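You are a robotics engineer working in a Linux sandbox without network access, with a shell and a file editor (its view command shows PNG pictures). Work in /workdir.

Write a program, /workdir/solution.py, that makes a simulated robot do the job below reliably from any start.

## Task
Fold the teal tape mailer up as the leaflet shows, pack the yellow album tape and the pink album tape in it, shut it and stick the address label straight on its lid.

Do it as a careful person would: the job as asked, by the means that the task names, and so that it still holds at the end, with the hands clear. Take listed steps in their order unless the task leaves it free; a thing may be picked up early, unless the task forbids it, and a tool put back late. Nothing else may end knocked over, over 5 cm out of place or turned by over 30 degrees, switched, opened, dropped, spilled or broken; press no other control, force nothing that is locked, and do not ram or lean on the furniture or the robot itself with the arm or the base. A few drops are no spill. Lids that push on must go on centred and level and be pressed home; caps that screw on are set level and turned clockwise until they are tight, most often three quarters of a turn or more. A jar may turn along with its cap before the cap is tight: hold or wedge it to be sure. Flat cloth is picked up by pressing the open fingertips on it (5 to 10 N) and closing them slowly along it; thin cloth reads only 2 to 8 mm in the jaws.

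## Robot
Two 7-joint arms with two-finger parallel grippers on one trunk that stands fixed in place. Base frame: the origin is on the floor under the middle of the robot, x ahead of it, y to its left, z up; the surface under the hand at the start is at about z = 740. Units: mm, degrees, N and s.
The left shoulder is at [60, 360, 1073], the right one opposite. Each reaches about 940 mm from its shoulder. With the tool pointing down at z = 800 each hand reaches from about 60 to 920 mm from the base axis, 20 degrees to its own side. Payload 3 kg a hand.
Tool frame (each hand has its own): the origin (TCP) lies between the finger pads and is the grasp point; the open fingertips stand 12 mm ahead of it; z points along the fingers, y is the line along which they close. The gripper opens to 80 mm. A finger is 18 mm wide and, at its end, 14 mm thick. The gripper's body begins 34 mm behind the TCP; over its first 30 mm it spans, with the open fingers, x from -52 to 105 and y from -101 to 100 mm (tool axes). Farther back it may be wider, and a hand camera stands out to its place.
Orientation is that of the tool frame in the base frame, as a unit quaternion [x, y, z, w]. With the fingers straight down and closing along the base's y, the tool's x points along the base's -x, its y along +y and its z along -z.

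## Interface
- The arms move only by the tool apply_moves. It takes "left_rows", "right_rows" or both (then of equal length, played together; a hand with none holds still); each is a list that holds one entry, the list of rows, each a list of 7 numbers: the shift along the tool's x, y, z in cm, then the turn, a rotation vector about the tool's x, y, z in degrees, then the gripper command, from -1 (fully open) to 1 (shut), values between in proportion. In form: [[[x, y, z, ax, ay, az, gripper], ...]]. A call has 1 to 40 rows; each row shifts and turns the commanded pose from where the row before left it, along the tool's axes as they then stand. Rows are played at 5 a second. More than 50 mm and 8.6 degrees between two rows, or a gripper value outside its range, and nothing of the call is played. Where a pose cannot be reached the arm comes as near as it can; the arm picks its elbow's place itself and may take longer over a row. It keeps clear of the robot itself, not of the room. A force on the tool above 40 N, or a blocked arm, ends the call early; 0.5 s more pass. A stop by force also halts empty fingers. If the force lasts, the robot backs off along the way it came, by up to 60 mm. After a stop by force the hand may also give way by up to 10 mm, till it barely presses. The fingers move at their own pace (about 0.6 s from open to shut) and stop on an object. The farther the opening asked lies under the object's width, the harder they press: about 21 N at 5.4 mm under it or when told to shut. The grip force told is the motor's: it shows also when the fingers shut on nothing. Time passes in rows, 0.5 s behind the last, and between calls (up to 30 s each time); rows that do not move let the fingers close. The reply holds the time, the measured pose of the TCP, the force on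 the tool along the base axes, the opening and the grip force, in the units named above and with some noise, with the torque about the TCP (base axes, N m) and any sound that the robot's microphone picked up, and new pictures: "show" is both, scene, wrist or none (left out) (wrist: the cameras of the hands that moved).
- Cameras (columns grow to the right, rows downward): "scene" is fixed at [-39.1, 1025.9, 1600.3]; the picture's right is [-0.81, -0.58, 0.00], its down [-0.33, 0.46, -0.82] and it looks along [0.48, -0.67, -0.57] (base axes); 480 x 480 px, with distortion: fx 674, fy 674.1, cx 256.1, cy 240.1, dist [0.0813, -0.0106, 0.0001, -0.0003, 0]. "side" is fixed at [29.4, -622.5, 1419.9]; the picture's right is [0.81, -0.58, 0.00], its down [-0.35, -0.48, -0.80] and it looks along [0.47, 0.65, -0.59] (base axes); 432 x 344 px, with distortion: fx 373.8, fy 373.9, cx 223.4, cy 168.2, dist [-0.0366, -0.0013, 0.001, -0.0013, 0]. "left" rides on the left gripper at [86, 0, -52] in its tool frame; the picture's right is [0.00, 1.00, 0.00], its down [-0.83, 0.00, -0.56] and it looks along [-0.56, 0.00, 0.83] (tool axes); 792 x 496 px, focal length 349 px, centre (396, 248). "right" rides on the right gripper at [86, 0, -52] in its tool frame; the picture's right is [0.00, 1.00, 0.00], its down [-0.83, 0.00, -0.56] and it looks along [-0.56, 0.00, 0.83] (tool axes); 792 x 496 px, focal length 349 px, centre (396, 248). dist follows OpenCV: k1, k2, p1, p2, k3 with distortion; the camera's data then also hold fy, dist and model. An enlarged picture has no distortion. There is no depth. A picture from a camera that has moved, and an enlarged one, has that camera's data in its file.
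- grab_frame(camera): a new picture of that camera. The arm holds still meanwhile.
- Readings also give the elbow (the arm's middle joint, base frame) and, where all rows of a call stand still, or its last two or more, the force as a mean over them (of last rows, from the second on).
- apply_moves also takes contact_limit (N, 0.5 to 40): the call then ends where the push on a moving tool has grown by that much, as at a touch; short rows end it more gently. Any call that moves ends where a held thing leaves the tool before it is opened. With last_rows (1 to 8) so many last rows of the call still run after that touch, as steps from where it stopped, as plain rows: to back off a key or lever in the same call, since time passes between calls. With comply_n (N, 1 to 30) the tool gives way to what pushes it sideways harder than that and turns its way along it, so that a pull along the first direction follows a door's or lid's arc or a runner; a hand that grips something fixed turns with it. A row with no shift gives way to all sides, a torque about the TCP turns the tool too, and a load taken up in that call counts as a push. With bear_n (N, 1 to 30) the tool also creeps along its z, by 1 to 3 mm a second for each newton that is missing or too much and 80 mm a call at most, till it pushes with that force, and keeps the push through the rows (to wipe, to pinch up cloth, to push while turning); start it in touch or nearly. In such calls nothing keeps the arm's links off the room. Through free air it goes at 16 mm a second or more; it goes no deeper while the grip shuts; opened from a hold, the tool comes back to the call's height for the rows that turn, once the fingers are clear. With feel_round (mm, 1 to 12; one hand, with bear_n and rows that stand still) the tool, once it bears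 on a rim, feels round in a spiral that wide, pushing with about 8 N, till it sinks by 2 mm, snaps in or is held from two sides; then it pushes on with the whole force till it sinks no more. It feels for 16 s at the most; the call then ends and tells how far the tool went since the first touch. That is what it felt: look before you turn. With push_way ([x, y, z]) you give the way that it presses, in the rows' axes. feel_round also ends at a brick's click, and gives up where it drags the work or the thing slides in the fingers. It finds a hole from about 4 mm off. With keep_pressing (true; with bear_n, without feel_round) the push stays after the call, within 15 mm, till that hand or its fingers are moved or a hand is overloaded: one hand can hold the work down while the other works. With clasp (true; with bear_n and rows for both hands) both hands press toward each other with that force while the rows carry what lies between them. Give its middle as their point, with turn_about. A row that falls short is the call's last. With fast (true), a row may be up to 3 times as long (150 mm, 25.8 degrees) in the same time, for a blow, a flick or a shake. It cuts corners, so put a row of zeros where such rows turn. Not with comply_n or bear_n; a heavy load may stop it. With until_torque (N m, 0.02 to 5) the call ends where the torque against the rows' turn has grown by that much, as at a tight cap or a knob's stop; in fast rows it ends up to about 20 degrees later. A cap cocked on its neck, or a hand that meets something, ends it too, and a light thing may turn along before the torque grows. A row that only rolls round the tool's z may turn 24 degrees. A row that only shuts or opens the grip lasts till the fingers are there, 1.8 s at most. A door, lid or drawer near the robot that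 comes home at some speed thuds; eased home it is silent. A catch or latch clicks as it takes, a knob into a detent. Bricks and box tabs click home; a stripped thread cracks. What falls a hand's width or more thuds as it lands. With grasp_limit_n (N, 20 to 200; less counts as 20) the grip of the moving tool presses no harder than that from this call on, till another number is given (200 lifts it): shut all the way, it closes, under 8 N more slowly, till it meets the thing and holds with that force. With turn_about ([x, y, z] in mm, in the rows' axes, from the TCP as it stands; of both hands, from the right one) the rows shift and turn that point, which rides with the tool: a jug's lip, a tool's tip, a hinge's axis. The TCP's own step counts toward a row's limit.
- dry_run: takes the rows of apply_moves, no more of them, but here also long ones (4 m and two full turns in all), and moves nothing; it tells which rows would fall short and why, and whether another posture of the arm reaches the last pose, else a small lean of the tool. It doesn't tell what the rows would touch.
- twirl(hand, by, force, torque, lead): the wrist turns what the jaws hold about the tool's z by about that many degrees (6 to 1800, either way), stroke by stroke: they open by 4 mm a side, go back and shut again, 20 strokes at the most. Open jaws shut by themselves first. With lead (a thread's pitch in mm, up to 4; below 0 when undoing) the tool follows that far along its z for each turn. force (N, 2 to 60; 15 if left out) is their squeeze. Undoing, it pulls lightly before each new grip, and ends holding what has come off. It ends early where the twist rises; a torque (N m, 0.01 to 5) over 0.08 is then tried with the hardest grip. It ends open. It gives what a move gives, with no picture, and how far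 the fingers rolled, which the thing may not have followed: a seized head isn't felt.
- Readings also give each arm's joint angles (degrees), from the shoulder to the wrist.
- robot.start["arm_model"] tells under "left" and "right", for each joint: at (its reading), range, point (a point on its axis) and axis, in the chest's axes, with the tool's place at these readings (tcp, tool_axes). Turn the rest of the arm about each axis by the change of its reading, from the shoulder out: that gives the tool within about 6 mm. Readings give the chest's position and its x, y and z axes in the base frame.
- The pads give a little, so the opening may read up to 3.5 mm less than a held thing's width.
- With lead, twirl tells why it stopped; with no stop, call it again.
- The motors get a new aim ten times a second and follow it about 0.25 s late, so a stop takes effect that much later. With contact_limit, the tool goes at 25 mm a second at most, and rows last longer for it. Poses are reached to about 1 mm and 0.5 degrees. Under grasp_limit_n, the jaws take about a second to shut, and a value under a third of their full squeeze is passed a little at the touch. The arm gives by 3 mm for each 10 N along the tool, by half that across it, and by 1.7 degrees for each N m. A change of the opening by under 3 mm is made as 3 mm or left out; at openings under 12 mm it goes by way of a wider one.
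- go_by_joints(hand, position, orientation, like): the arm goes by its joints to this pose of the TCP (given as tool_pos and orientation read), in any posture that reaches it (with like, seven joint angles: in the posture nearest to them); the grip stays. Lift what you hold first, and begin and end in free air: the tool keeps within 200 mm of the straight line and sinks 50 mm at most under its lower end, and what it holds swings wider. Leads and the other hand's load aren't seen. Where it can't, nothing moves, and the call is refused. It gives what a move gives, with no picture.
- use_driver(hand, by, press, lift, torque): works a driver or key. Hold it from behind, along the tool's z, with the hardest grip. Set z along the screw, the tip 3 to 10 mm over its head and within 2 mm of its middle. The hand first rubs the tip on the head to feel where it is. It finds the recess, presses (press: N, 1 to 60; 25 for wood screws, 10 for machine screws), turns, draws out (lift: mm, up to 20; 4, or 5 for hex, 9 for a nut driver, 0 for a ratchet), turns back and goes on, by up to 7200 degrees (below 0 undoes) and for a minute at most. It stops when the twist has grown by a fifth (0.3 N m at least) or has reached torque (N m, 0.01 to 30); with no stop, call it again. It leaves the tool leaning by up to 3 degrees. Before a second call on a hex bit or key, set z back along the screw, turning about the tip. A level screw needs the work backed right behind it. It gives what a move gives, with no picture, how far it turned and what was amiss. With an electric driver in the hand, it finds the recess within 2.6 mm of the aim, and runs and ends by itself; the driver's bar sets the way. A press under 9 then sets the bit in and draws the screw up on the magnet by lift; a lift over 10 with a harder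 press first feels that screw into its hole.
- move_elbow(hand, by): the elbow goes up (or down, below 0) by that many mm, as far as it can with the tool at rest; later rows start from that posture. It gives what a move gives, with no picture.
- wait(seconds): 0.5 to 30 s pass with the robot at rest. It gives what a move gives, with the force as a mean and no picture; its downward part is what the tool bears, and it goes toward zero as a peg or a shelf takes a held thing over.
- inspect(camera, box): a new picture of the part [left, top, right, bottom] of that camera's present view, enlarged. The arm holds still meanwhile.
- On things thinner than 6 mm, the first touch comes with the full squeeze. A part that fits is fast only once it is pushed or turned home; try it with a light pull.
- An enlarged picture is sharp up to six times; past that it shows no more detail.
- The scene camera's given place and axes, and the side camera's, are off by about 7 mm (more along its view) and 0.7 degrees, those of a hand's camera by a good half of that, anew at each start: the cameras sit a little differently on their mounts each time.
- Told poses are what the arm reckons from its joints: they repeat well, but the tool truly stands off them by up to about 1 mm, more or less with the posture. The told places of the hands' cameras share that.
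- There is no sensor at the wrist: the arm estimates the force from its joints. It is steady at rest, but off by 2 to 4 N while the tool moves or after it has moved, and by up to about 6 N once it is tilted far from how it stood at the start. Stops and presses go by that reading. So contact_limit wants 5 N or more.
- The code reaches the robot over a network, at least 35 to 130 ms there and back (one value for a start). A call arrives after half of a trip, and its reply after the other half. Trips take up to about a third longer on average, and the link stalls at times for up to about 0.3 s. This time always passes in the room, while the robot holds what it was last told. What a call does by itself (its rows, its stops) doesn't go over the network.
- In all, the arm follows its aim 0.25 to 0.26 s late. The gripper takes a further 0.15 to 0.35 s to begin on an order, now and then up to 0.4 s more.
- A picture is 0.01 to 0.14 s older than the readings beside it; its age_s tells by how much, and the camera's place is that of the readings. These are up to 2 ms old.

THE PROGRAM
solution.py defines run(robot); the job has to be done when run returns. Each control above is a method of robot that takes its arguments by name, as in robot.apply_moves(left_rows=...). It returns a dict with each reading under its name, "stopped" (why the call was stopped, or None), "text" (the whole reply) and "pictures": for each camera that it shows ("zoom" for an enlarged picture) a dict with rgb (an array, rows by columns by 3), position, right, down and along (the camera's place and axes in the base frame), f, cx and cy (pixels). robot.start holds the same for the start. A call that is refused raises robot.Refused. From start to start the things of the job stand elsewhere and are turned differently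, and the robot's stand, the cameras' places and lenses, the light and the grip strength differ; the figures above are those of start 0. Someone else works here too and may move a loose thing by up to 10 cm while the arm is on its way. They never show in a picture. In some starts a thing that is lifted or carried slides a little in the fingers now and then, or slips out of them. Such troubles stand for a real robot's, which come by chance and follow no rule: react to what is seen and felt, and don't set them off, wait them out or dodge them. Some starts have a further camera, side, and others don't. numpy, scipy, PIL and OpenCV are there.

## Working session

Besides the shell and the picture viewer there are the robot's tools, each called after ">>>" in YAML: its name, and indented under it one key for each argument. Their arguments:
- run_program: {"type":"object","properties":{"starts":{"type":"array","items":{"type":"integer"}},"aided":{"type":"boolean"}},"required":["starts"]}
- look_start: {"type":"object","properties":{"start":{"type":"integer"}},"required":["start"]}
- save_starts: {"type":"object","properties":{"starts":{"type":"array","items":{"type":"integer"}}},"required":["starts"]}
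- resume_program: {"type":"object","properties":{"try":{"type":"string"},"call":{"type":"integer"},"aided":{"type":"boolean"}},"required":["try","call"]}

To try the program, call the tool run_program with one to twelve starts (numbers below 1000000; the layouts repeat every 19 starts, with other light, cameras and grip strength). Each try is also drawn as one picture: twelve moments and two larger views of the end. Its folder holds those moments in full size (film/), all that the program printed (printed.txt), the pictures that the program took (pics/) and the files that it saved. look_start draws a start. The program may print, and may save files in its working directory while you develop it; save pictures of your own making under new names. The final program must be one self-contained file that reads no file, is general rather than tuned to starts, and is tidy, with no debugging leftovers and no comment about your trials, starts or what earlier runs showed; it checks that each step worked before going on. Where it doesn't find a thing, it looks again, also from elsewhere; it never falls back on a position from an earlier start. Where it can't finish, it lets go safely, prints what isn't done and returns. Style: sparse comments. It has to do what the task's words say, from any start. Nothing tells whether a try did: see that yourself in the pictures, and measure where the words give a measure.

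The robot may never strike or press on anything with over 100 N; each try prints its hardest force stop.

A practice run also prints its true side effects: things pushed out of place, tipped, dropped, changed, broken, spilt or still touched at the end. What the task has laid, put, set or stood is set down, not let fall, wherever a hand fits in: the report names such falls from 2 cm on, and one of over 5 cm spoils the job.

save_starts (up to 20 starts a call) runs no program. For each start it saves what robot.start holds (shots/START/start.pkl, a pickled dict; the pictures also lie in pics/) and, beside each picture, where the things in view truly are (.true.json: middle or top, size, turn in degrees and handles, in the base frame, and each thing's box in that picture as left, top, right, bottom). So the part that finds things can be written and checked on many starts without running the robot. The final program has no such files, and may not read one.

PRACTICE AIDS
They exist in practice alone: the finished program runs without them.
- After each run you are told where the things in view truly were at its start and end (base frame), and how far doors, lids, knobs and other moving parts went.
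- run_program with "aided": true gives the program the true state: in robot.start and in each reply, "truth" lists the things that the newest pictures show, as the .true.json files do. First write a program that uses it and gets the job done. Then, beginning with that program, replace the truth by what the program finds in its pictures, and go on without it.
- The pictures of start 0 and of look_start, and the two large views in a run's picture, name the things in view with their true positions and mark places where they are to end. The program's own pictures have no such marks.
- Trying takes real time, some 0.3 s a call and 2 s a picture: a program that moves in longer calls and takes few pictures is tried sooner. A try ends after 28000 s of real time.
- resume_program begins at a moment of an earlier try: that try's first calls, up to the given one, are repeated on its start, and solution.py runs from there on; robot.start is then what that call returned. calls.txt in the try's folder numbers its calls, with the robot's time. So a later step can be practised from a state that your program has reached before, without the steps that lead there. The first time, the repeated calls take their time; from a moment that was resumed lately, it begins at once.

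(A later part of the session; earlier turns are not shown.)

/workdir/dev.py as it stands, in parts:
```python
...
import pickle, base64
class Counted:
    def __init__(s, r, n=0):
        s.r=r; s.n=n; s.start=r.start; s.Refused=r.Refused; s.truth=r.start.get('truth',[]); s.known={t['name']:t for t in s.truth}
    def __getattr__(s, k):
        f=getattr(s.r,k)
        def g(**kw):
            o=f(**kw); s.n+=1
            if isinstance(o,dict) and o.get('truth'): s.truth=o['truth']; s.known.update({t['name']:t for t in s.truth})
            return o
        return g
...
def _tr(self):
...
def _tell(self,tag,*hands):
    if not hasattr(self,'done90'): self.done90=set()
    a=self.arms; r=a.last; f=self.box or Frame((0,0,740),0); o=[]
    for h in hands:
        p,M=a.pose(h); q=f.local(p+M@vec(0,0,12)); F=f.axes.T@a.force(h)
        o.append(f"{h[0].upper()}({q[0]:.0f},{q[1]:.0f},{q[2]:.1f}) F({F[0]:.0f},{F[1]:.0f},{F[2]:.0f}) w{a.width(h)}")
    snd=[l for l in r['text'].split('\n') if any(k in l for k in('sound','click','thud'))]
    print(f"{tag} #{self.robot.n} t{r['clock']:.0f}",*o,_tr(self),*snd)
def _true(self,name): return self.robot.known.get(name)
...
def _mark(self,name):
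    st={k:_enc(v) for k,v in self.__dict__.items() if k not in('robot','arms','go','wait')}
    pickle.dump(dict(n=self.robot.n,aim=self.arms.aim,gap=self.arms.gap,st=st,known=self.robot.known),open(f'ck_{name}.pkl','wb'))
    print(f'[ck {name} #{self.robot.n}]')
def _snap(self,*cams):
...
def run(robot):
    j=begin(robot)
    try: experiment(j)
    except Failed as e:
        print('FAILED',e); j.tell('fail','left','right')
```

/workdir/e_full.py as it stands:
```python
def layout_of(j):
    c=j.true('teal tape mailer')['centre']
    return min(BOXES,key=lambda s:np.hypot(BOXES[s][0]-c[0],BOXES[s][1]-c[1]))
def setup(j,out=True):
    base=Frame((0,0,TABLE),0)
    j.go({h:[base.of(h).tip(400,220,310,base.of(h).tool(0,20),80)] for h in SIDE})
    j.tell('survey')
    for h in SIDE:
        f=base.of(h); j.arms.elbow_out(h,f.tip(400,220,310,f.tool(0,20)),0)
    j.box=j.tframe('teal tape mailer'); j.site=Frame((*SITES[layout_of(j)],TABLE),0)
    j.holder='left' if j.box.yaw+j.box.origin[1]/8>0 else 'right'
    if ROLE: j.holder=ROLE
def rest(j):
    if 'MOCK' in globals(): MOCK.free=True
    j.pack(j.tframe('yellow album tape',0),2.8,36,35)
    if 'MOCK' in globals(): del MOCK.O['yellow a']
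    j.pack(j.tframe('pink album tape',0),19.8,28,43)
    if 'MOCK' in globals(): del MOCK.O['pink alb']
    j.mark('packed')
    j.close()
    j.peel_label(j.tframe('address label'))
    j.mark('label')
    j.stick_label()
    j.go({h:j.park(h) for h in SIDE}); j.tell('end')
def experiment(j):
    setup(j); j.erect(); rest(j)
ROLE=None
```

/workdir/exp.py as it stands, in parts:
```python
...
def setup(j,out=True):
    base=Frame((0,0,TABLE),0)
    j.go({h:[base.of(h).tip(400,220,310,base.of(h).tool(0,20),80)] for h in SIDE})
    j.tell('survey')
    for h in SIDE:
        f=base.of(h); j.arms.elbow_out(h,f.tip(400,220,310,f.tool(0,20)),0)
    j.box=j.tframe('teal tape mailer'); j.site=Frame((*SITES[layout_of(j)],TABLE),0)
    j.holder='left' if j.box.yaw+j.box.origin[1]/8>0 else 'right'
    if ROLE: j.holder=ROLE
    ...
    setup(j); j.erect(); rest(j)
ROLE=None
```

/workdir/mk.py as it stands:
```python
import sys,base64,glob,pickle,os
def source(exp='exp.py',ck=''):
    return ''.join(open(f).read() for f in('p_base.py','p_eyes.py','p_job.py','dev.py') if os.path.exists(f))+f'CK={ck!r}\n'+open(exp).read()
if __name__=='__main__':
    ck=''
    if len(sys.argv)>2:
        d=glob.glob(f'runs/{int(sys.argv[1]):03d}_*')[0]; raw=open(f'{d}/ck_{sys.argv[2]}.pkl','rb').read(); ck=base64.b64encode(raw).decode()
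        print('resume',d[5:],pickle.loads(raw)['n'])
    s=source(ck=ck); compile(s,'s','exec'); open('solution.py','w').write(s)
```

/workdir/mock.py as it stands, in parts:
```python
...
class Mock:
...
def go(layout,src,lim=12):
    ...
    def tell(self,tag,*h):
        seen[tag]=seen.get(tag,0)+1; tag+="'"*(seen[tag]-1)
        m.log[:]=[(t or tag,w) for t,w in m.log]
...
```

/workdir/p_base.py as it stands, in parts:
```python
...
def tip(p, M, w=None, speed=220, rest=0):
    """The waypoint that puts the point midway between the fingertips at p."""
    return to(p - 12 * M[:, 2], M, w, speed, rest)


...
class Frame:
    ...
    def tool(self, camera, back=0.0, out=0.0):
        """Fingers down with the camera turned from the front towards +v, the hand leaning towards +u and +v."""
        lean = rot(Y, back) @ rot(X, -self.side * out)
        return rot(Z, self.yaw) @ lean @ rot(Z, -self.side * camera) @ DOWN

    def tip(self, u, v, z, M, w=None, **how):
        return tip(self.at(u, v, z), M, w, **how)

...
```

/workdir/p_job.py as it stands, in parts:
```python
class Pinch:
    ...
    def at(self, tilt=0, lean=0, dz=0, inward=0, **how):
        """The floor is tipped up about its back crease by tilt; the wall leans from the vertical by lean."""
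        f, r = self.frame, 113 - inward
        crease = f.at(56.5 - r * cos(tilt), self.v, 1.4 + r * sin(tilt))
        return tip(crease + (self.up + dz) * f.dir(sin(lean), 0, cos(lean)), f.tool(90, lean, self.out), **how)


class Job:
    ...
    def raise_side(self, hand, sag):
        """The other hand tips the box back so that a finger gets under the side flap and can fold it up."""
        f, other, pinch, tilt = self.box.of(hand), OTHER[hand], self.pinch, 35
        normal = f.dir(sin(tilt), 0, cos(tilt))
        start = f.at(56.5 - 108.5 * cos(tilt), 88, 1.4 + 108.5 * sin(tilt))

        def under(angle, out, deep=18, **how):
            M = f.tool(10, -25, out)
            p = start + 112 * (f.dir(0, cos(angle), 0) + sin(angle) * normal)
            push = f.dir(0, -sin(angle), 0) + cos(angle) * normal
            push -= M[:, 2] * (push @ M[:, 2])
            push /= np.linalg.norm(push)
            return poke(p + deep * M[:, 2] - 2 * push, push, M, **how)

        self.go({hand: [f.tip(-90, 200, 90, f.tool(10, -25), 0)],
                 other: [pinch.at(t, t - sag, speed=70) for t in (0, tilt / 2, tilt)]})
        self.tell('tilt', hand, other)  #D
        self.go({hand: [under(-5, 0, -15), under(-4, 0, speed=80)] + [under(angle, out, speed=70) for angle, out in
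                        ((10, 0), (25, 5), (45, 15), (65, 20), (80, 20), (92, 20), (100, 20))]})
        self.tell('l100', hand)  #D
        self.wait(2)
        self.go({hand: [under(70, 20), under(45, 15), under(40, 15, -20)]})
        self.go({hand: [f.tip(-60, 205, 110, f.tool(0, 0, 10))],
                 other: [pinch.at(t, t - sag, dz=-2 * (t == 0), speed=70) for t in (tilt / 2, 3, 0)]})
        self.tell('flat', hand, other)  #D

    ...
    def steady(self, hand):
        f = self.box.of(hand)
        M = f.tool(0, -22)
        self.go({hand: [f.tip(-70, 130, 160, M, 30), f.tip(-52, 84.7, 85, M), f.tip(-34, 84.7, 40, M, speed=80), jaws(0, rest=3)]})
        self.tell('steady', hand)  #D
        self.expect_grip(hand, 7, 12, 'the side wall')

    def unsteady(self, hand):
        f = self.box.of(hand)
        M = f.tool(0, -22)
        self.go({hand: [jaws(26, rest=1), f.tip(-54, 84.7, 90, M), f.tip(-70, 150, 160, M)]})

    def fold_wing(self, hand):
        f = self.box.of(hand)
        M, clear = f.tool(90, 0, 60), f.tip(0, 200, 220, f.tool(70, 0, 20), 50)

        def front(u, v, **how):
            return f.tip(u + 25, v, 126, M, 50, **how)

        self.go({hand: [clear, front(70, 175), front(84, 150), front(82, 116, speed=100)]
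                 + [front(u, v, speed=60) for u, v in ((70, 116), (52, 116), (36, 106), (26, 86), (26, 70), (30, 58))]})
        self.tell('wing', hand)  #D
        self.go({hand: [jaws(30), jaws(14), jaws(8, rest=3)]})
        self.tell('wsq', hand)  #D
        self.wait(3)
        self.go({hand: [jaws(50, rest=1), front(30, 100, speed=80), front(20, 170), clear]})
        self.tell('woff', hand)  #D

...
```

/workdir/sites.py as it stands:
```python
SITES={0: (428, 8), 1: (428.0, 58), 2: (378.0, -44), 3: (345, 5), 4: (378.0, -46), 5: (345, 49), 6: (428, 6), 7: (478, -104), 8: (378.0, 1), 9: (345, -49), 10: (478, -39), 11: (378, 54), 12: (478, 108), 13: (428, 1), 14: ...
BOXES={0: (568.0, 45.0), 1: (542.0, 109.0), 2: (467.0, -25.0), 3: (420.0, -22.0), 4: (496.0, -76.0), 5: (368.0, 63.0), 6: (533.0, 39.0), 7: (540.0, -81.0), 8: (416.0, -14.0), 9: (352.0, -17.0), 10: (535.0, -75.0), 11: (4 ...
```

```bash
cd /workdir
python3 - <<'EOF'
s=open('p_job.py').read()
def rep(a,b):
    global s
    assert s.count(a)==1,(s.count(a),a); s=s.replace(a,b)
rep("""        self.go({hand: [f.tip(-90, 200, 90, f.tool(10, -25), 0)],
                 other: [pinch.at(t, t - sag, speed=70) for t in (0, tilt / 2, tilt)]})""",
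"""        self.go({hand: [f.tip(-20, 190, 130, f.tool(10, -10), 0), f.tip(-58, 200, 100, f.tool(10, -18))],
                 other: [pinch.at(t, t - sag * (t + 20) / 55, speed=70) for t in (tilt / 2, tilt)]})""")
rep("""        self.go({hand: [f.tip(-60, 205, 110, f.tool(0, 0, 10))],
                 other: [pinch.at(t, t - sag, dz=-2 * (t == 0), speed=70) for t in (tilt / 2, 3, 0)]})""",
"""        self.go({hand: [f.tip(-45, 205, 120, f.tool(0, 0, 5))],
                 other: [pinch.at(t, t - sag * (t + 20) / 55, dz=-2 * (t == 0), speed=70) for t in (tilt / 2, 3, 0)]})""")
rep("""        M, clear = f.tool(90, 0, 60), f.tip(0, 200, 220, f.tool(70, 0, 20), 50)

        def front(u, v, **how):
            return f.tip(u + 25, v, 126, M, 50, **how)

        self.go({hand: [clear, front(70, 175), front(84, 150), front(82, 116, speed=100)]
                 + [front(u, v, speed=60) for u, v in ((70, 116), (52, 116), (36, 106), (26, 86), (26, 70), (30, 58))]})""",
"""        clear = f.tip(0, 150, 220, f.tool(80, 0, 15), 20)

        def front(u, v, out, w=50, z=126, speed=60):
            return f.tip(u + w / 2, v, z, f.tool(90, 0, out), w, speed=speed)

        self.go({hand: [clear, front(40, 116, 15, 20, 190, 220), front(90, 116, 15, 20, 180, 220), front(90, 114, 15, 20, 134, 150),
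                        front(72, 114, 15, 24, 134), front(52, 114, 22, 36, 132), front(36, 106, 34), front(26, 86, 48),
                        front(26, 70, 56), front(30, 58, 60)]})""")
rep("front(30, 100, speed=80), front(20, 170), clear]","front(28, 85, 50, speed=80), front(20, 112, 30), front(0, 125, 15, z=170, speed=220), clear]")
rep("f.tip(-70, 130, 160, M, 30), f.tip(-52, 84.7, 85, M)","f.tip(-40, 110, 160, f.tool(0, -10), 30), f.tip(-50, 84.7, 85, M)")
rep("f.tip(-54, 84.7, 90, M), f.tip(-70, 150, 160, M)","f.tip(-50, 84.7, 90, M), f.tip(-40, 150, 170, f.tool(0, -5))")
open('p_job.py','w').write(s)
s=open('dev.py').read()
rep("""            o=f(**kw); s.n+=1
""","""            o=f(**kw); s.n+=1
            if isinstance(o,dict) and 'left_joint angles' in o: LOG.append((k,kw,{q:v for q,v in o.items() if q not in('pictures','truth')}))
""")
rep("class Counted:","LOG=[]\nclass Counted:")
rep("""print('FAILED',e); j.tell('fail','left','right')""","""print('FAILED',e); j.tell('fail','left','right')
    if 'MOCK' not in globals(): pickle.dump(LOG,open('log.pkl','wb'))""")
rep("""    print(f"{tag} #{self.robot.n} t{r['clock']:.0f}",*o,_tr(self),*snd)""","""    with open('trace.txt','a') as fh: print(f"{tag} #{self.robot.n} t{r['clock']:.0f}",*o,_tr(self),*snd,file=fh)
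    if tag in('fail','end'): print(tag,f"t{r['clock']:.0f}",*o,_tr(self))""")
rep("    print(f'[ck {name} #{self.robot.n}]')","    with open('trace.txt','a') as fh: print(f'[ck {name} #{self.robot.n}]',file=fh)")
open('dev.py','w').write(s)
EOF
sed -i "s/j.site=Frame((\*SITES\[layout_of(j)\],TABLE),0)/j.site=Frame((max(SITES[layout_of(j)][0],XMIN),SITES[layout_of(j)][1],TABLE),0)/; s/^ROLE=None/ROLE='left'; XMIN=450/" e_full.py; cat sites.py e_full.py > exp.py; python3 mock.py exp.py 0 18 | cut -c1-900; python3 mk.py
```

```text
0 t337: tape' R:tubes body 1; steady' R j7 6; bent arms body-body 0; lean R j7 6; closed R j3 11; lab L j5 0; labpinch L j2 1; peeled L j2 0; laid L j2 0; laid R j3 11; labhold R j3 10; labhold arms body-blk 12; away L j2 0; stuck R j3 11; end L j2 0
18 t336: be140 L:label fe body 0; tape R:pickup body 0; in R:pickup body 0; bent arms body-body 0; lab L j2 0; labpinch L j2 0; peeled L j2 0; laid L j2 0; labhold arms body-blk 12; away L j2 0; end L j2 0
```

```bash
cd /workdir && ls && wc -l p_base.py p_job.py dev.py e_full.py sites.py mk.py && cat p_base.py
```

```text
card.py
dev.py
e_full.py
exp.py
fast.py
geo.py
kin.py
lay.py
mk.py
mock.py
mont.py
old
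ortho.py
p_base.py
p_job.py
pics
runs
shots
sites.py
solution.py
start0
util.py
v
  153 p_base.py
  413 p_job.py
   75 dev.py
   27 e_full.py
    2 sites.py
    9 mk.py
  679 total
import numpy as np
import cv2
from scipy.optimize import least_squares
from scipy.spatial.transform import Rotation

X, Y, Z = np.eye(3)
DOWN = np.diag([-1.0, 1.0, -1.0])
SIDE = {'left': 1, 'right': -1}
OTHER = {'left': 'right', 'right': 'left'}
TABLE = 740.0
ELBOW_OUT = [-35, 69, 72, 132, -85, 63]


def vec(*v):
    return np.array(v, float)


def rot(axis, deg):
    return Rotation.from_rotvec(np.asarray(axis, float) * np.radians(deg)).as_matrix()


def sin(deg):
    return np.sin(np.radians(deg))


def cos(deg):
    return np.cos(np.radians(deg))


class Failed(Exception):
    pass


def to(p=None, M=None, w=None, speed=220, rest=0):
    """A waypoint: place and axes of the tool, opening, mm/s, and rows of rest after it."""
    return p, M, w, speed, rest


def tip(p, M, w=None, speed=220, rest=0):
    """The waypoint that puts the point midway between the fingertips at p."""
    return to(p - 12 * M[:, 2], M, w, speed, rest)


def jaws(w, rest=0):
    return to(w=w, rest=rest)


def across(M, way):
    """The closing direction of the jaws, signed to agree with way."""
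    return M[:, 1] * np.sign(M[:, 1] @ way)


def poke(p, push, M, **how):
    """The waypoint at which the side of the shut fingers touches p, pushing along push."""
    return tip(p - push * (9 * abs(M[:, 0] @ push) + 14 * abs(M[:, 1] @ push)), M, 0, **how)


class Frame:
    """A level frame: u points away from the robot, v to the left (to the right if side is -1)."""

    def __init__(self, origin, yaw, side=1):
        self.origin, self.yaw, self.side = np.array(origin, float), yaw, side
        self.axes = rot(Z, yaw) * [1, side, 1]

    def of(self, hand):
        return Frame(self.origin, self.yaw, SIDE[hand])

    def at(self, u, v, z):
        return self.origin + self.axes @ vec(u, v, z)

    def dir(self, u, v, z):
        return self.axes @ vec(u, v, z)

    def local(self, p):
        return (np.asarray(p, float) - self.origin) @ self.axes

    def tool(self, camera, back=0.0, out=0.0):
        """Fingers down with the camera turned from the front towards +v, the hand leaning towards +u and +v."""
        lean = rot(Y, back) @ rot(X, -self.side * out)
        return rot(Z, self.yaw) @ lean @ rot(Z, -self.side * camera) @ DOWN

    def tip(self, u, v, z, M, w=None, **how):
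        return tip(self.at(u, v, z), M, w, **how)

    def press(self, u, v, z, M, w, depth):
        """Waypoints that set the fingertips gently on a surface at height z and press depth mm into it."""
        return [self.tip(u, v, z + 9, M, w, rest=1), self.tip(u, v, z - min(2, depth), M, speed=14),
                self.tip(u, v, z - depth, M, speed=25)]


class Arms:
    def __init__(self, robot):
        self.robot, self.last, self.heard = robot, robot.start, ''
        self.aim = {h: self.pose(h) for h in SIDE}
        self.gap = {h: float(np.clip(robot.start[h + '_width'], 0, 80)) for h in SIDE}

    def pose(self, hand):
        return (np.array(self.last[hand + '_tool_pos'], float),
                Rotation.from_quat(self.last[hand + '_orientation']).as_matrix())

    def fingertips(self, hand):
        p, M = self.pose(hand)
        return p + 12 * M[:, 2]

    def width(self, hand):
        return self.last[hand + '_width']

    def force(self, hand):
        return np.array(self.last.get(hand + '_mean force', self.last[hand + '_force']), float)

    def rows(self, hand, way):
        (p, M), gap, rows = self.aim[hand], self.gap[hand], []
        for q, N, w, speed, rest in way:
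            q, N, gap = p if q is None else q, M if N is None else N, gap if w is None else w
            turn = Rotation.from_matrix(M.T @ N).as_rotvec(degrees=True)
            n = max(1, int(np.ceil(max(np.linalg.norm(q - p) * 5 / speed, np.linalg.norm(turn) / 8.4) - 1e-6)))
            for _ in range(n):
                rows.append([*(M.T @ (q - p) / n / 10), *(turn / n), 1 - gap / 40])
                M = M @ rot(turn, 1 / n)
            rows += [[0] * 6 + [1 - gap / 40]] * rest
            p = q
        self.aim[hand], self.gap[hand] = (p, M), gap
        return [[float(v) for v in row] for row in rows]

    def go(self, ways, **options):
        """Plays waypoints for one or both hands. Returns False if a touch ended the move early."""
        rows = {h: self.rows(h, way) for h, way in ways.items()}
        n = max(map(len, rows.values()))
        for r in rows.values():
            r += [[0.0] * 6 + r[-1][6:]] * (n - len(r))
        for i in range(0, n, 40):
            self.last = self.robot.apply_moves(**{h + '_rows': [r[i:i + 40]] for h, r in rows.items()}, **options)
            self.heard += ''.join(t for t in self.last['text'].split('\n') if t.startswith('heard'))
            short = [t for t in self.last['text'].split('\n') if 'out of reach' in t]
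            if self.last['stopped'] or short:
                for h in SIDE if self.last['stopped'] else rows:
                    self.aim[h] = self.pose(h)
                if short or 'contact_limit' not in options:
                    raise Failed(self.last['stopped'] or short[0])
                return False
        return True

    def wait(self, seconds):
        self.last = self.robot.wait(seconds=seconds)

    def elbow_out(self, hand, waypoint, camera):
        """Goes to a waypoint in the posture that keeps the forearm out of the other arm's way."""
        p, M = waypoint[:2]
        self.last = self.robot.go_by_joints(hand=hand, position=p.tolist(), like=ELBOW_OUT + [93 - camera],
                                            orientation=Rotation.from_matrix(M).as_quat().tolist())
        self.aim[hand] = p, M
```

```bash
cd /workdir && cat p_job.py
```

```text
class Pinch:
    """A grip on the front wall, up mm above its crease and v mm from its middle."""

    def __init__(self, frame, up, v, out=0):
        self.frame, self.up, self.v, self.out = frame, up, v, out

    def at(self, tilt=0, lean=0, dz=0, inward=0, **how):
        """The floor is tipped up about its back crease by tilt; the wall leans from the vertical by lean."""
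        f, r = self.frame, 113 - inward
        crease = f.at(56.5 - r * cos(tilt), self.v, 1.4 + r * sin(tilt))
        return tip(crease + (self.up + dz) * f.dir(sin(lean), 0, cos(lean)), f.tool(90, lean, self.out), **how)


class Job:
    def __init__(self, robot):
        self.robot, self.arms = robot, Arms(robot)
        self.go, self.wait = self.arms.go, self.arms.wait
        self.box = self.pinch = None

    def park(self, hand, *first):
        f = self.box.of(hand)
        return [*first, f.tip(-30, 230, 230, f.tool(40))]

    # ---- front and back wall

    def take_front_wall(self, A, B):
        """A holds the blank down while B lifts its front edge and takes it between the jaws."""
        a, b = self.box.of(A), self.box.of(B)
        MA, MB, ahead = a.tool(0, 30), b.tool(90), b.dir(1, 0, 0)

        def edge(t, r, v):
            return b.at(56.5 - r * cos(t), v, r * sin(t))

        def shove(t, lean, speed):
            M = b.tool(90, lean)
            return tip(edge(t, 170.5 - t / 20, 25) - 14 * across(M, ahead), M, speed=speed)

        def pad(p, lean, w, deep=0, **how):
            M = b.tool(90, lean)
            return tip(p + across(M, ahead) * w / 2 + deep * M[:, 2], M, w, **how)

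        self.go({A: [a.tip(100, 22, 40, MA, 80)] + a.press(100, 22, 7.3, MA, 80, 8),
                 B: [b.tip(-140, 25, 120, b.tool(60), 0), b.tip(-140, 25, 30, MB)]})
        self.tell('hold', A)  #D
        self.go({B: b.press(-136, 25, 0, MB, 0, 1) + [b.tip(-128, 25, -0.5, MB, speed=12)]})
        self.tell('push', B)  #D
        self.go({B: [shove(3, 0, 12), shove(10, 0, 40), shove(20, -6, 60), shove(30, -12, 60)]})
        self.tell('shove', B)  #D
        self.wait(2)
        self.go({B: [b.tip(-140, 25, 60, b.tool(90, -12), speed=100), pad(b.at(-132, 60, 45), -15, 44),
                     pad(b.at(-130, 60, 7), -15, 44, speed=80)]})
        self.tell('hop', B)  #D
        top = edge(40, 172, 60)
        self.go({B: [pad(b.at(-114, 60, 7), -15, 44, speed=30)]
                 + [pad(edge(t, 172, 60), lean, 44, 10, speed=60) for t, lean in ((12, -18), (22, -24), (32, -30), (40, -35))]})
        self.tell('scoop', B)  #D
        self.go({B: [pad(top, -35, 40, 24, speed=40), pad(top, -35, 20, 24), pad(edge(40, 171, 60), -35, 0, 24, speed=15, rest=3)]})
        self.tell('pinch', A, B)  #D
        self.expect_grip(B, 1.5, 5, 'the front wall')
        pinch = Pinch(b, 40, 60)
        self.go({B: [pinch.at(t, lean, speed=80) for t, lean in ((22, -25), (12, -12), (6, 0))]})
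        self.go({B: [pinch.at(dz=-15, speed=12)]}, contact_limit=6)
        pinch.up = b.local(self.arms.fingertips(B))[2] - 0.4
        if 'MOCK' in globals(): pinch.up = 33  #D
        self.tell('stood', A, B)  #D
        self.go({A: [a.tip(105, 22, 40, MA), a.tip(60, 140, 150, a.tool(30))], B: [pinch.at(dz=2)]})
        self.pinch = pinch

    def expect_grip(self, hand, least, most, what):
        if 'MOCK' in globals(): return  #D
        if not least <= self.arms.width(hand) <= most:
            raise Failed(f'{what} is not in the {hand} hand')

    def slide(self, B, site):
        self.box = site
        self.pinch.frame = site.of(B)
        self.go({B: [self.pinch.at(dz=2, speed=90), self.pinch.at()]})
        self.tell('slid', B)  #D

    def crease_back_wall(self, A, B):
        """Turns the floor over like a page while A holds the lid down, so that the back wall stays up after."""
        a, pinch = self.box.of(A), self.pinch
        M = a.tool(20, 15)
        self.go({A: [a.tip(150, 60, 120, M, 50), a.tip(240, 35, 50, M)] + a.press(240, 35, 7.3, M, 50, 7)})
        self.tell('lid', A)  #D
        self.go({B: [pinch.at(t, lean, speed=90) for t, lean in
                     ((10, 0), (25, 0), (40, 0), (55, -5), (70, -10), (85, -18), (100, -22))]
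                 + [pinch.at(100, -22, inward=5, speed=20)]})
        self.tell('T100', B)  #D
        self.go({A: [a.tip(245, 40, 40, M), a.tip(235, 50, 290, M), a.tip(150, 200, 290, M), a.tip(0, 280, 280, a.tool(45))]})
        self.tell('off', B)  #D
        self.go({B: [pinch.at(t, lean, inward=d, speed=90) for t, lean, d in
                     ((105, -13, 4), (112, -5, 3), (118, 2, 4), (125, 10, 3), (131, 14, 4), (138, 22, 3))]})
        self.tell('T138', B)  #D
        self.wait(5)
        self.go({B: [pinch.at(t, lean, speed=120) for t, lean in
                     ((120, 0), (100, -20), (80, -30), (60, -30), (40, -22), (20, -10), (4, 0))] + [pinch.at(speed=15)]})
        self.tell('turned', B)  #D

    def hand_over(self, hand, up, v, out, then_lean):
        """The free hand takes the front wall and the other one lets go of it."""
        other = OTHER[hand]
        f, g = self.box.of(hand), self.box.of(other)
        self.pinch = pinch = Pinch(f, up, v, out)
        self.go({hand: [f.tip(-56.5, v + 28, 105, f.tool(90, 0, out), 24), pinch.at(dz=45),
                        pinch.at(lean=-3, speed=80), jaws(0, rest=3)]})
        self.tell('take', hand, other)  #D
        self.expect_grip(hand, 1.5, 5, 'the front wall')
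        p, M = self.arms.aim[other]
        self.go({other: [jaws(17, rest=1), to(p - 65 * M[:, 2]), g.tip(-70, 130, 120, g.tool(0, 0, 20), 0)],
                 hand: [to(rest=3), pinch.at(lean=then_lean, dz=-1)]})
        self.tell('handed', hand)  #D

    # ---- ears and side walls

    def push_ear(self, f, end, angle, M, r=30, wall=90):
        """The waypoint that holds an ear of the front (end 1) or back wall (end -1) folded in by angle."""
        up, inward, side = f.dir(-end * cos(wall), 0, sin(wall)), f.dir(end * sin(wall), 0, cos(wall)), f.dir(0, 1, 0)
        along, push = side * cos(angle) + inward * sin(angle), inward * cos(angle) - side * sin(angle)
        return poke(f.at(-end * 56.5, 84, 1.4) + 38 * up + r * along - 1.4 * push, push, M, speed=70)

    def fold_back_ear(self, hand):
        f = self.box.of(hand)
        M, N = f.tool(0, 0, 20), f.tool(50, -15, 35)

        def outer(u, v, z, w=80, **how):
            return tip(f.at(u, v, z) - (w / 2 + 7) * across(N, f.dir(1, 1, 0)), N, w, **how)

        self.go({hand: [outer(30, 140, 120), outer(55, 145, 62), outer(100, 146, 56), outer(100, 130, 32, speed=100)]})
        self.tell('be', hand)  #D
        self.go({hand: [outer(72, 130, 32, speed=70), outer(52, 127, 32, speed=70), outer(36, 120, 33, 70, speed=70),
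                        outer(26, 110, 34, 60, speed=70)]})
        self.tell('be1', hand)  #D
        self.go({hand: [outer(26, 130, 45, 60), outer(22, 145, 85, 60), f.tip(35, 155, 85, f.tool(0, -10, 20), 0),
                        f.tip(44, 150, 42, f.tool(0, -10, 20))]
                 + [self.push_ear(f, -1, angle, f.tool(0, lean, 20), wall=wall)
                    for angle, lean, wall in ((45, -12, 80), (90, -12, 82), (140, -10, 78))]})
        self.tell('be140', hand)  #D
        self.wait(3)
        self.go({hand: [f.tip(10, 85, 45, M), f.tip(0, 110, 90, M)]})
        self.tell('bef', hand)  #D

    def fold_front_ear(self, hand, most):
        f = self.box.of(hand)
        M = f.tool(0, 0, 20)
        self.go({hand: [f.tip(-85, 130, 110, M, 0), f.tip(-80, 119, 40, M)]
                 + [self.push_ear(f, 1, angle, M, 35) for angle in (10, 45, 90)] + [self.push_ear(f, 1, most, M)]})
        self.tell('fe', hand)  #D
        self.wait(3)
        self.go({hand: [f.tip(-15, 85, 45, M), f.tip(0, 110, 90, M)]})
        self.tell('fef', hand)  #D

    def raise_side(self, hand, sag):
        """The other hand tips the box back so that a finger gets under the side flap and can fold it up."""
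        f, other, pinch, tilt = self.box.of(hand), OTHER[hand], self.pinch, 35
        normal = f.dir(sin(tilt), 0, cos(tilt))
        start = f.at(56.5 - 108.5 * cos(tilt), 88, 1.4 + 108.5 * sin(tilt))

        def under(angle, out, deep=18, **how):
            M = f.tool(10, -25, out)
            p = start + 112 * (f.dir(0, cos(angle), 0) + sin(angle) * normal)
            push = f.dir(0, -sin(angle), 0) + cos(angle) * normal
            push -= M[:, 2] * (push @ M[:, 2])
            push /= np.linalg.norm(push)
            return poke(p + deep * M[:, 2] - 2 * push, push, M, **how)

        self.go({hand: [f.tip(-20, 190, 130, f.tool(10, -10), 0), f.tip(-58, 200, 100, f.tool(10, -18))],
                 other: [pinch.at(t, t - sag * (t + 20) / 55, speed=70) for t in (tilt / 2, tilt)]})
        self.tell('tilt', hand, other)  #D
        self.go({hand: [under(-5, 0, -15), under(-4, 0, speed=80)] + [under(angle, out, speed=70) for angle, out in
                        ((10, 0), (25, 5), (45, 15), (65, 20), (80, 20), (92, 20), (100, 20))]})
        self.tell('l100', hand)  #D
        self.wait(2)
        self.go({hand: [under(70, 20), under(45, 15), under(40, 15, -20)]})
        self.go({hand: [f.tip(-45, 205, 120, f.tool(0, 0, 5))],
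                 other: [pinch.at(t, t - sag * (t + 20) / 55, dz=-2 * (t == 0), speed=70) for t in (tilt / 2, 3, 0)]})
        self.tell('flat', hand, other)  #D

    def square_walls(self, hand):
        """Stands the back wall upright; the holding hand then rests on its ear and keeps it so."""
        f, other = self.box.of(hand), OTHER[hand]
        M = f.tool(0)

        def behind(angle, r=203, **how):
            return f.tip(65.5 + r * cos(angle), 30, 1.4 + r * sin(angle), M, 0, **how)

        self.go({hand: [f.tip(0, 120, 260, M, 0), behind(65, 275), behind(50, 240), behind(50)]
                 + [behind(angle, speed=150) for angle in (60, 70, 80, 90)] + [behind(97, speed=100)],
                 other: [self.pinch.at(lean=-8, speed=50)]})
        self.tell('u97', hand, other)  #D
        self.go({other: [self.pinch.at(lean=lean, speed=10, rest=2) for lean in (0, 4, 7)]})
        self.tell('lean7', other)  #D
        self.go({hand: [behind(85), behind(80, 260), f.tip(0, 150, 260, M), f.tip(0, 200, 150, f.tool(0, 0, 10))]})
        self.tell('square', other)  #D

    def roll_side(self, hand):
        """Rolls the side flap over the ears and down inside, and presses its tabs into the floor."""
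        f = self.box.of(hand)

        def inner(v, z, w, out=0, **how):
            M = f.tool(0, 0, out)
            return tip(f.at(0, v, z) + (w / 2 + 7) * across(M, f.dir(0, 1, 0)), M, w, **how)

        def astride(v, z, out=0, w=None, speed=10, rest=0):
            return f.tip(0, v, z, f.tool(0, 0, out), w, speed=speed, rest=rest)

        self.go({hand: [inner(205, 100, 0, 10), inner(195, 68, 0, 10), inner(160, 88, 0, 10, speed=100),
                        inner(125, 96, 0, 10, speed=80), inner(100, 96, 36, 10, speed=60)]})
        self.tell('r90', hand)  #D
        for v, z, w, out in ((77, 96, 36, 10), (63, 85, 36, 10), (52, 68, 36, 8), (47, 47, 39, 4), (52, 39, 33, 2), (57, 33, 27, 0)):
            self.go({hand: [inner(v, z, w, out, speed=40)]})
            self.tell(f'v{v}', hand)  #D
        self.go({hand: [astride(83, 25, w=16, speed=20), jaws(0, rest=4)], OTHER[hand]: [to(rest=3), self.pinch.at(dz=-1, speed=10)]})
        self.tell('sq', hand, OTHER[hand])  #D
        self.arms.heard = ''
        if self.arms.width(hand) > 11:
            self.go({hand: [astride(81, 23, rest=8), astride(82, 23, 3, rest=1), astride(83, 23, 6, rest=1),
                            astride(85, 23, rest=3)]})
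            self.tell('shear', hand)  #D
        self.expect_grip(hand, 7, 12, 'the double wall')
        self.go({hand: [jaws(14), astride(85, 21, speed=30), jaws(0, rest=3), astride(85, 15, rest=3)]})
        self.tell('press', hand)  #D
        self.go({hand: [jaws(20), astride(85, 10, rest=4)]})
        self.tell('home', hand)  #D
        self.go({hand: [astride(85, 90, speed=80)]})
        self.tell('rolled', hand)  #D

    def erect(self):
        A = self.holder
        B = OTHER[A]
        self.take_front_wall(A, B)
        self.slide(B, self.site)
        self.mark('slid')  #D
        self.crease_back_wall(A, B)
        self.mark('turned')  #D
        self.sides()

    def sides(self):
        A = self.holder
        B = OTHER[A]
        self.fold_back_ear(A)
        self.hand_over(A, 23, 69, 22, -10)
        self.mark('handed')  #D
        self.fold_back_ear(B)
        self.fold_front_ear(B, 150)
        self.raise_side(B, 25)
        self.mark('raised')  #D
        self.square_walls(B)
        self.roll_side(B)
        self.mark('first')  #D
        self.hand_over(B, 40, 56, 25, -3)
        self.fold_front_ear(A, 155)
        self.raise_side(A, 6)
        self.go({B: [self.pinch.at(lean=-1, dz=-2, speed=20)]})
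        self.mark('raised2')  #D
        self.roll_side(A)
        p, M = self.arms.aim[B]
        self.go({A: self.park(A), B: self.park(B, jaws(17, rest=1), to(p - 65 * M[:, 2]))})
        self.tell('tray')  #D
        self.mark('tray')  #D

    # ---- tapes

    def pack(self, tape, floor, foot, lean):
        """Takes a standing tape by its faces and lays it in the box, lowering its foot first."""
        hand = 'right'
        f, b = Frame(tape.origin, 0, -1), self.box.of(hand)
        M, N = f.tool((tape.yaw + 180) % 180), b.tool(90, -lean)

        def over(d, low=0, **how):
            return b.tip(foot + (8.5 + low) * cos(lean) - (56 + d) * sin(lean), 0,
                         floor + (8.5 + low) * sin(lean) + (56 + d) * cos(lean), N, **how)

        self.go({hand: [f.tip(0, 0, 170, M, 45), f.tip(0, 0, 95, M), f.tip(0, 0, 64, M, speed=80), jaws(0, rest=4)]})
        self.tell('tape', hand)  #D
        self.expect_grip(hand, 13, 19, 'the tape')
        self.go({hand: [f.tip(0, 0, 110, M, speed=80), f.tip(0, 0, 210, M), over(150), over(15, speed=150),
                        over(1, speed=30, rest=1)]})
        self.tell('in', hand)  #D
        self.go({hand: [jaws(26), over(1, 3, speed=20, rest=2), over(25, 3, speed=25), over(130)]})
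        self.tell('out', hand)  #D

    # ---- wings, tuck flap and lid

    def steady(self, hand):
        f = self.box.of(hand)
        M = f.tool(0, -22)
        self.go({hand: [f.tip(-40, 110, 160, f.tool(0, -10), 30), f.tip(-50, 84.7, 85, M), f.tip(-34, 84.7, 40, M, speed=80), jaws(0, rest=3)]})
        self.tell('steady', hand)  #D
        self.expect_grip(hand, 7, 12, 'the side wall')

    def unsteady(self, hand):
        f = self.box.of(hand)
        M = f.tool(0, -22)
        self.go({hand: [jaws(26, rest=1), f.tip(-50, 84.7, 90, M), f.tip(-40, 150, 170, f.tool(0, -5))]})

    def fold_wing(self, hand):
        f = self.box.of(hand)
        clear = f.tip(0, 150, 220, f.tool(80, 0, 15), 20)

        def front(u, v, out, w=50, z=126, speed=60):
            return f.tip(u + w / 2, v, z, f.tool(90, 0, out), w, speed=speed)

        self.go({hand: [clear, front(40, 116, 15, 20, 190, 220), front(90, 116, 15, 20, 180, 220), front(90, 114, 15, 20, 134, 150),
                        front(72, 114, 15, 24, 134), front(52, 114, 22, 36, 132), front(36, 106, 34), front(26, 86, 48),
                        front(26, 70, 56), front(30, 58, 60)]})
        self.tell('wing', hand)  #D
        self.go({hand: [jaws(30), jaws(14), jaws(8, rest=3)]})
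        self.tell('wsq', hand)  #D
        self.wait(3)
        self.go({hand: [jaws(50, rest=1), front(28, 85, 50, speed=80), front(20, 112, 30), front(0, 125, 15, z=170, speed=220), clear]})
        self.tell('woff', hand)  #D

    def crease_tuck(self, hand):
        f = self.box.of(hand)

        def palm(u, z, **how):
            return f.tip(u, 30, z - 46, f.tool(90), 80, **how)

        def held(angle, w=None, **how):
            return f.tip(56.5 - 18 * sin(angle), 30, 172 + 18 * cos(angle), f.tool(90, -angle), w, **how)

        self.go({hand: [palm(-20, 300), palm(54, 300), held(0, speed=120), jaws(0, rest=4)]})
        self.tell('tuck', hand)  #D
        self.expect_grip(hand, 1.5, 5, 'the tuck flap')
        self.go({hand: [held(angle, speed=60) for angle in (20, 40, 58)] + [to(rest=7), held(35), held(25, 40), jaws(80, rest=1),
                                                                           palm(52, 232, speed=100)]})
        self.tell('bent', hand)  #D
        self.go({hand: [palm(u, z, speed=25) for u, z in ((50, 222), (38, 213), (27, 199), (20, 176))]})
        self.tell('palm', hand)  #D
        self.wait(2)
        self.go({hand: [palm(18, 280, speed=120)]})
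        self.tell('creased', hand)  #D

    def shut_lid(self, hand):
        """One open finger brings the lid down while the other keeps the tuck flap bent until it is inside."""
        f, other = self.box.of(hand), OTHER[hand]
        g = self.box.of(other)
        N = g.tool(90, 0, 43)

        def skewed(gap, lean):
            return f.tool(102.7 - np.degrees(np.arccos(gap / 82)), lean)

        def cage(lid, tuck, gap, up=0, **how):
            t, lean = lid + tuck, 30 - lid
            p = f.at(56.5 - 110 * sin(lid) - 31 * sin(t) + 1.4 * cos(t), 28, 62 + up + 110 * cos(lid) + 31 * cos(t) + 1.4 * sin(t))
            return tip(p + gap / 2 * f.dir(cos(lean), 0, -sin(lean)), skewed(gap, lean), 80, **how)

        def on_lid(lid, lean, gap, deep=0):
            p = f.at(56.5 - 82 * sin(lid) + 1.4 * cos(lid), 28, 62 + 82 * cos(lid) + 1.4 * sin(lid) - deep)
            return tip(p - gap / 2 * f.dir(cos(lean), 0, -sin(lean)), skewed(gap, lean), 80, speed=40)

        self.go({other: [g.tip(-20, 170, 170, g.tool(70, 0, 30), 80), g.tip(0, 110, 110, N)] + g.press(0, 90, 64.3, N, 80, 10)})
        self.tell('lean', other)  #D
        self.go({hand: [cage(0, 35, 52, up=35), cage(0, 35, 52, speed=80)] + [cage(*c, speed=60) for c in (
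            (0, 50, 52), (0, 70, 52), (0, 85, 46), (8, 90, 38), (16, 92, 35), (24, 94, 35), (32, 96, 35), (40, 99, 35), (48, 106, 35))]})
        self.tell('c48', hand)  #D
        self.go({hand: [cage(lid, 111, 36, speed=60) for lid in (55, 62, 68)]})
        self.tell('c68', hand)  #D
        self.go({hand: [on_lid(*c) for c in ((70, -22, 42), (74, -10, 48), (82, 0, 52), (90, 4, 52), (90, 4, 52, 4), (90, 4, 52, 8))]})
        self.tell('shut', hand)  #D
        self.wait(4)
        self.go({hand: self.park(hand, on_lid(90, 4, 52, -30), f.tip(-10, 60, 170, f.tool(50))),
                 other: self.park(other, g.tip(0, 110, 100, N, speed=60), g.tip(-20, 170, 200, g.tool(70, 0, 20)))})
        self.tell('closed')  #D

    def close(self):
        self.go({'right': self.park('right')})
        self.steady('left')
        self.fold_wing('right')
        self.unsteady('left')
        self.steady('right')
        self.fold_wing('left')
        self.mark('wings')  #D
        self.crease_tuck('left')
        self.unsteady('right')
        self.mark('tuck')  #D
        self.shut_lid('left')
        self.mark('closed')  #D

    # ---- label

    def peel_label(self, f):
        hand, M = 'left', f.tool(90, -45)
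        start = f.at(-31, 0, 75)
        self.go({hand: [f.tip(-70, 0, 170, f.tool(70, -20), 30), tip(start - 50 * M[:, 2], M), tip(start, M, speed=60, rest=1)]})
        self.tell('lab', hand)  #D
        self.go({hand: [f.tip(-29, 0, 80, M, 15), f.tip(-26.3, 0, 86.3, M, 0, speed=20, rest=4)]})
        self.tell('labpinch', hand)  #D
        self.go({hand: [f.tip(u, 0, z, M, speed=40) for u, z in ((-22, 105), (-14, 125), (-10, 150))] + [f.tip(-10, 0, 185, M)]})
        self.tell('peeled', hand)  #D

    def stick_label(self):
        hand, other = 'left', 'right'
        f = Frame(self.box.at(-1, -18.5, 61.5), self.box.yaw)
        g = f.of(other)
        M, N, flat = f.tool(90, -45), g.tool(170, back=38), g.tool(170)
        self.go({hand: [f.tip(-5, 0, 110, M), f.tip(-5, 0, 66, M, speed=80, rest=1)],
                 other: [g.tip(90, 120, 150, g.tool(130, 20), 0), g.tip(110, 40, 100, N)]})
        self.go({hand: [f.tip(u, 0, z, M, speed=30, rest=1) for u, z in ((-6, 59), (-11, 51), (-17.5, 32), (-26.3, 11.5))]})
        self.tell('laid', hand)  #D
        self.go({other: [g.tip(55, 0, 45, N)] + g.press(17, 0, 5.5, N, 0, 5)})
        self.tell('labhold', other)  #D
        self.go({hand: [f.tip(-19.3, 0, 19, M, 20, speed=14, rest=1), f.tip(-34.3, 0, 19, M, speed=20, rest=1),
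                        f.tip(-60, 0, 30, M, speed=40), f.tip(-100, 160, 140, f.tool(70, -20))]})
        self.tell('away', hand)  #D
        way = [g.tip(17, 0, 25, N)]
        for u in (30, 0, -30):
            way += g.press(u, 0, 0, flat, 0, 4) + [to(rest=2), g.tip(u, 0, 12, flat, speed=60)]
        self.go({other: way + [g.tip(0, 0, 100, flat)]})
        self.tell('stuck', other)  #D
```

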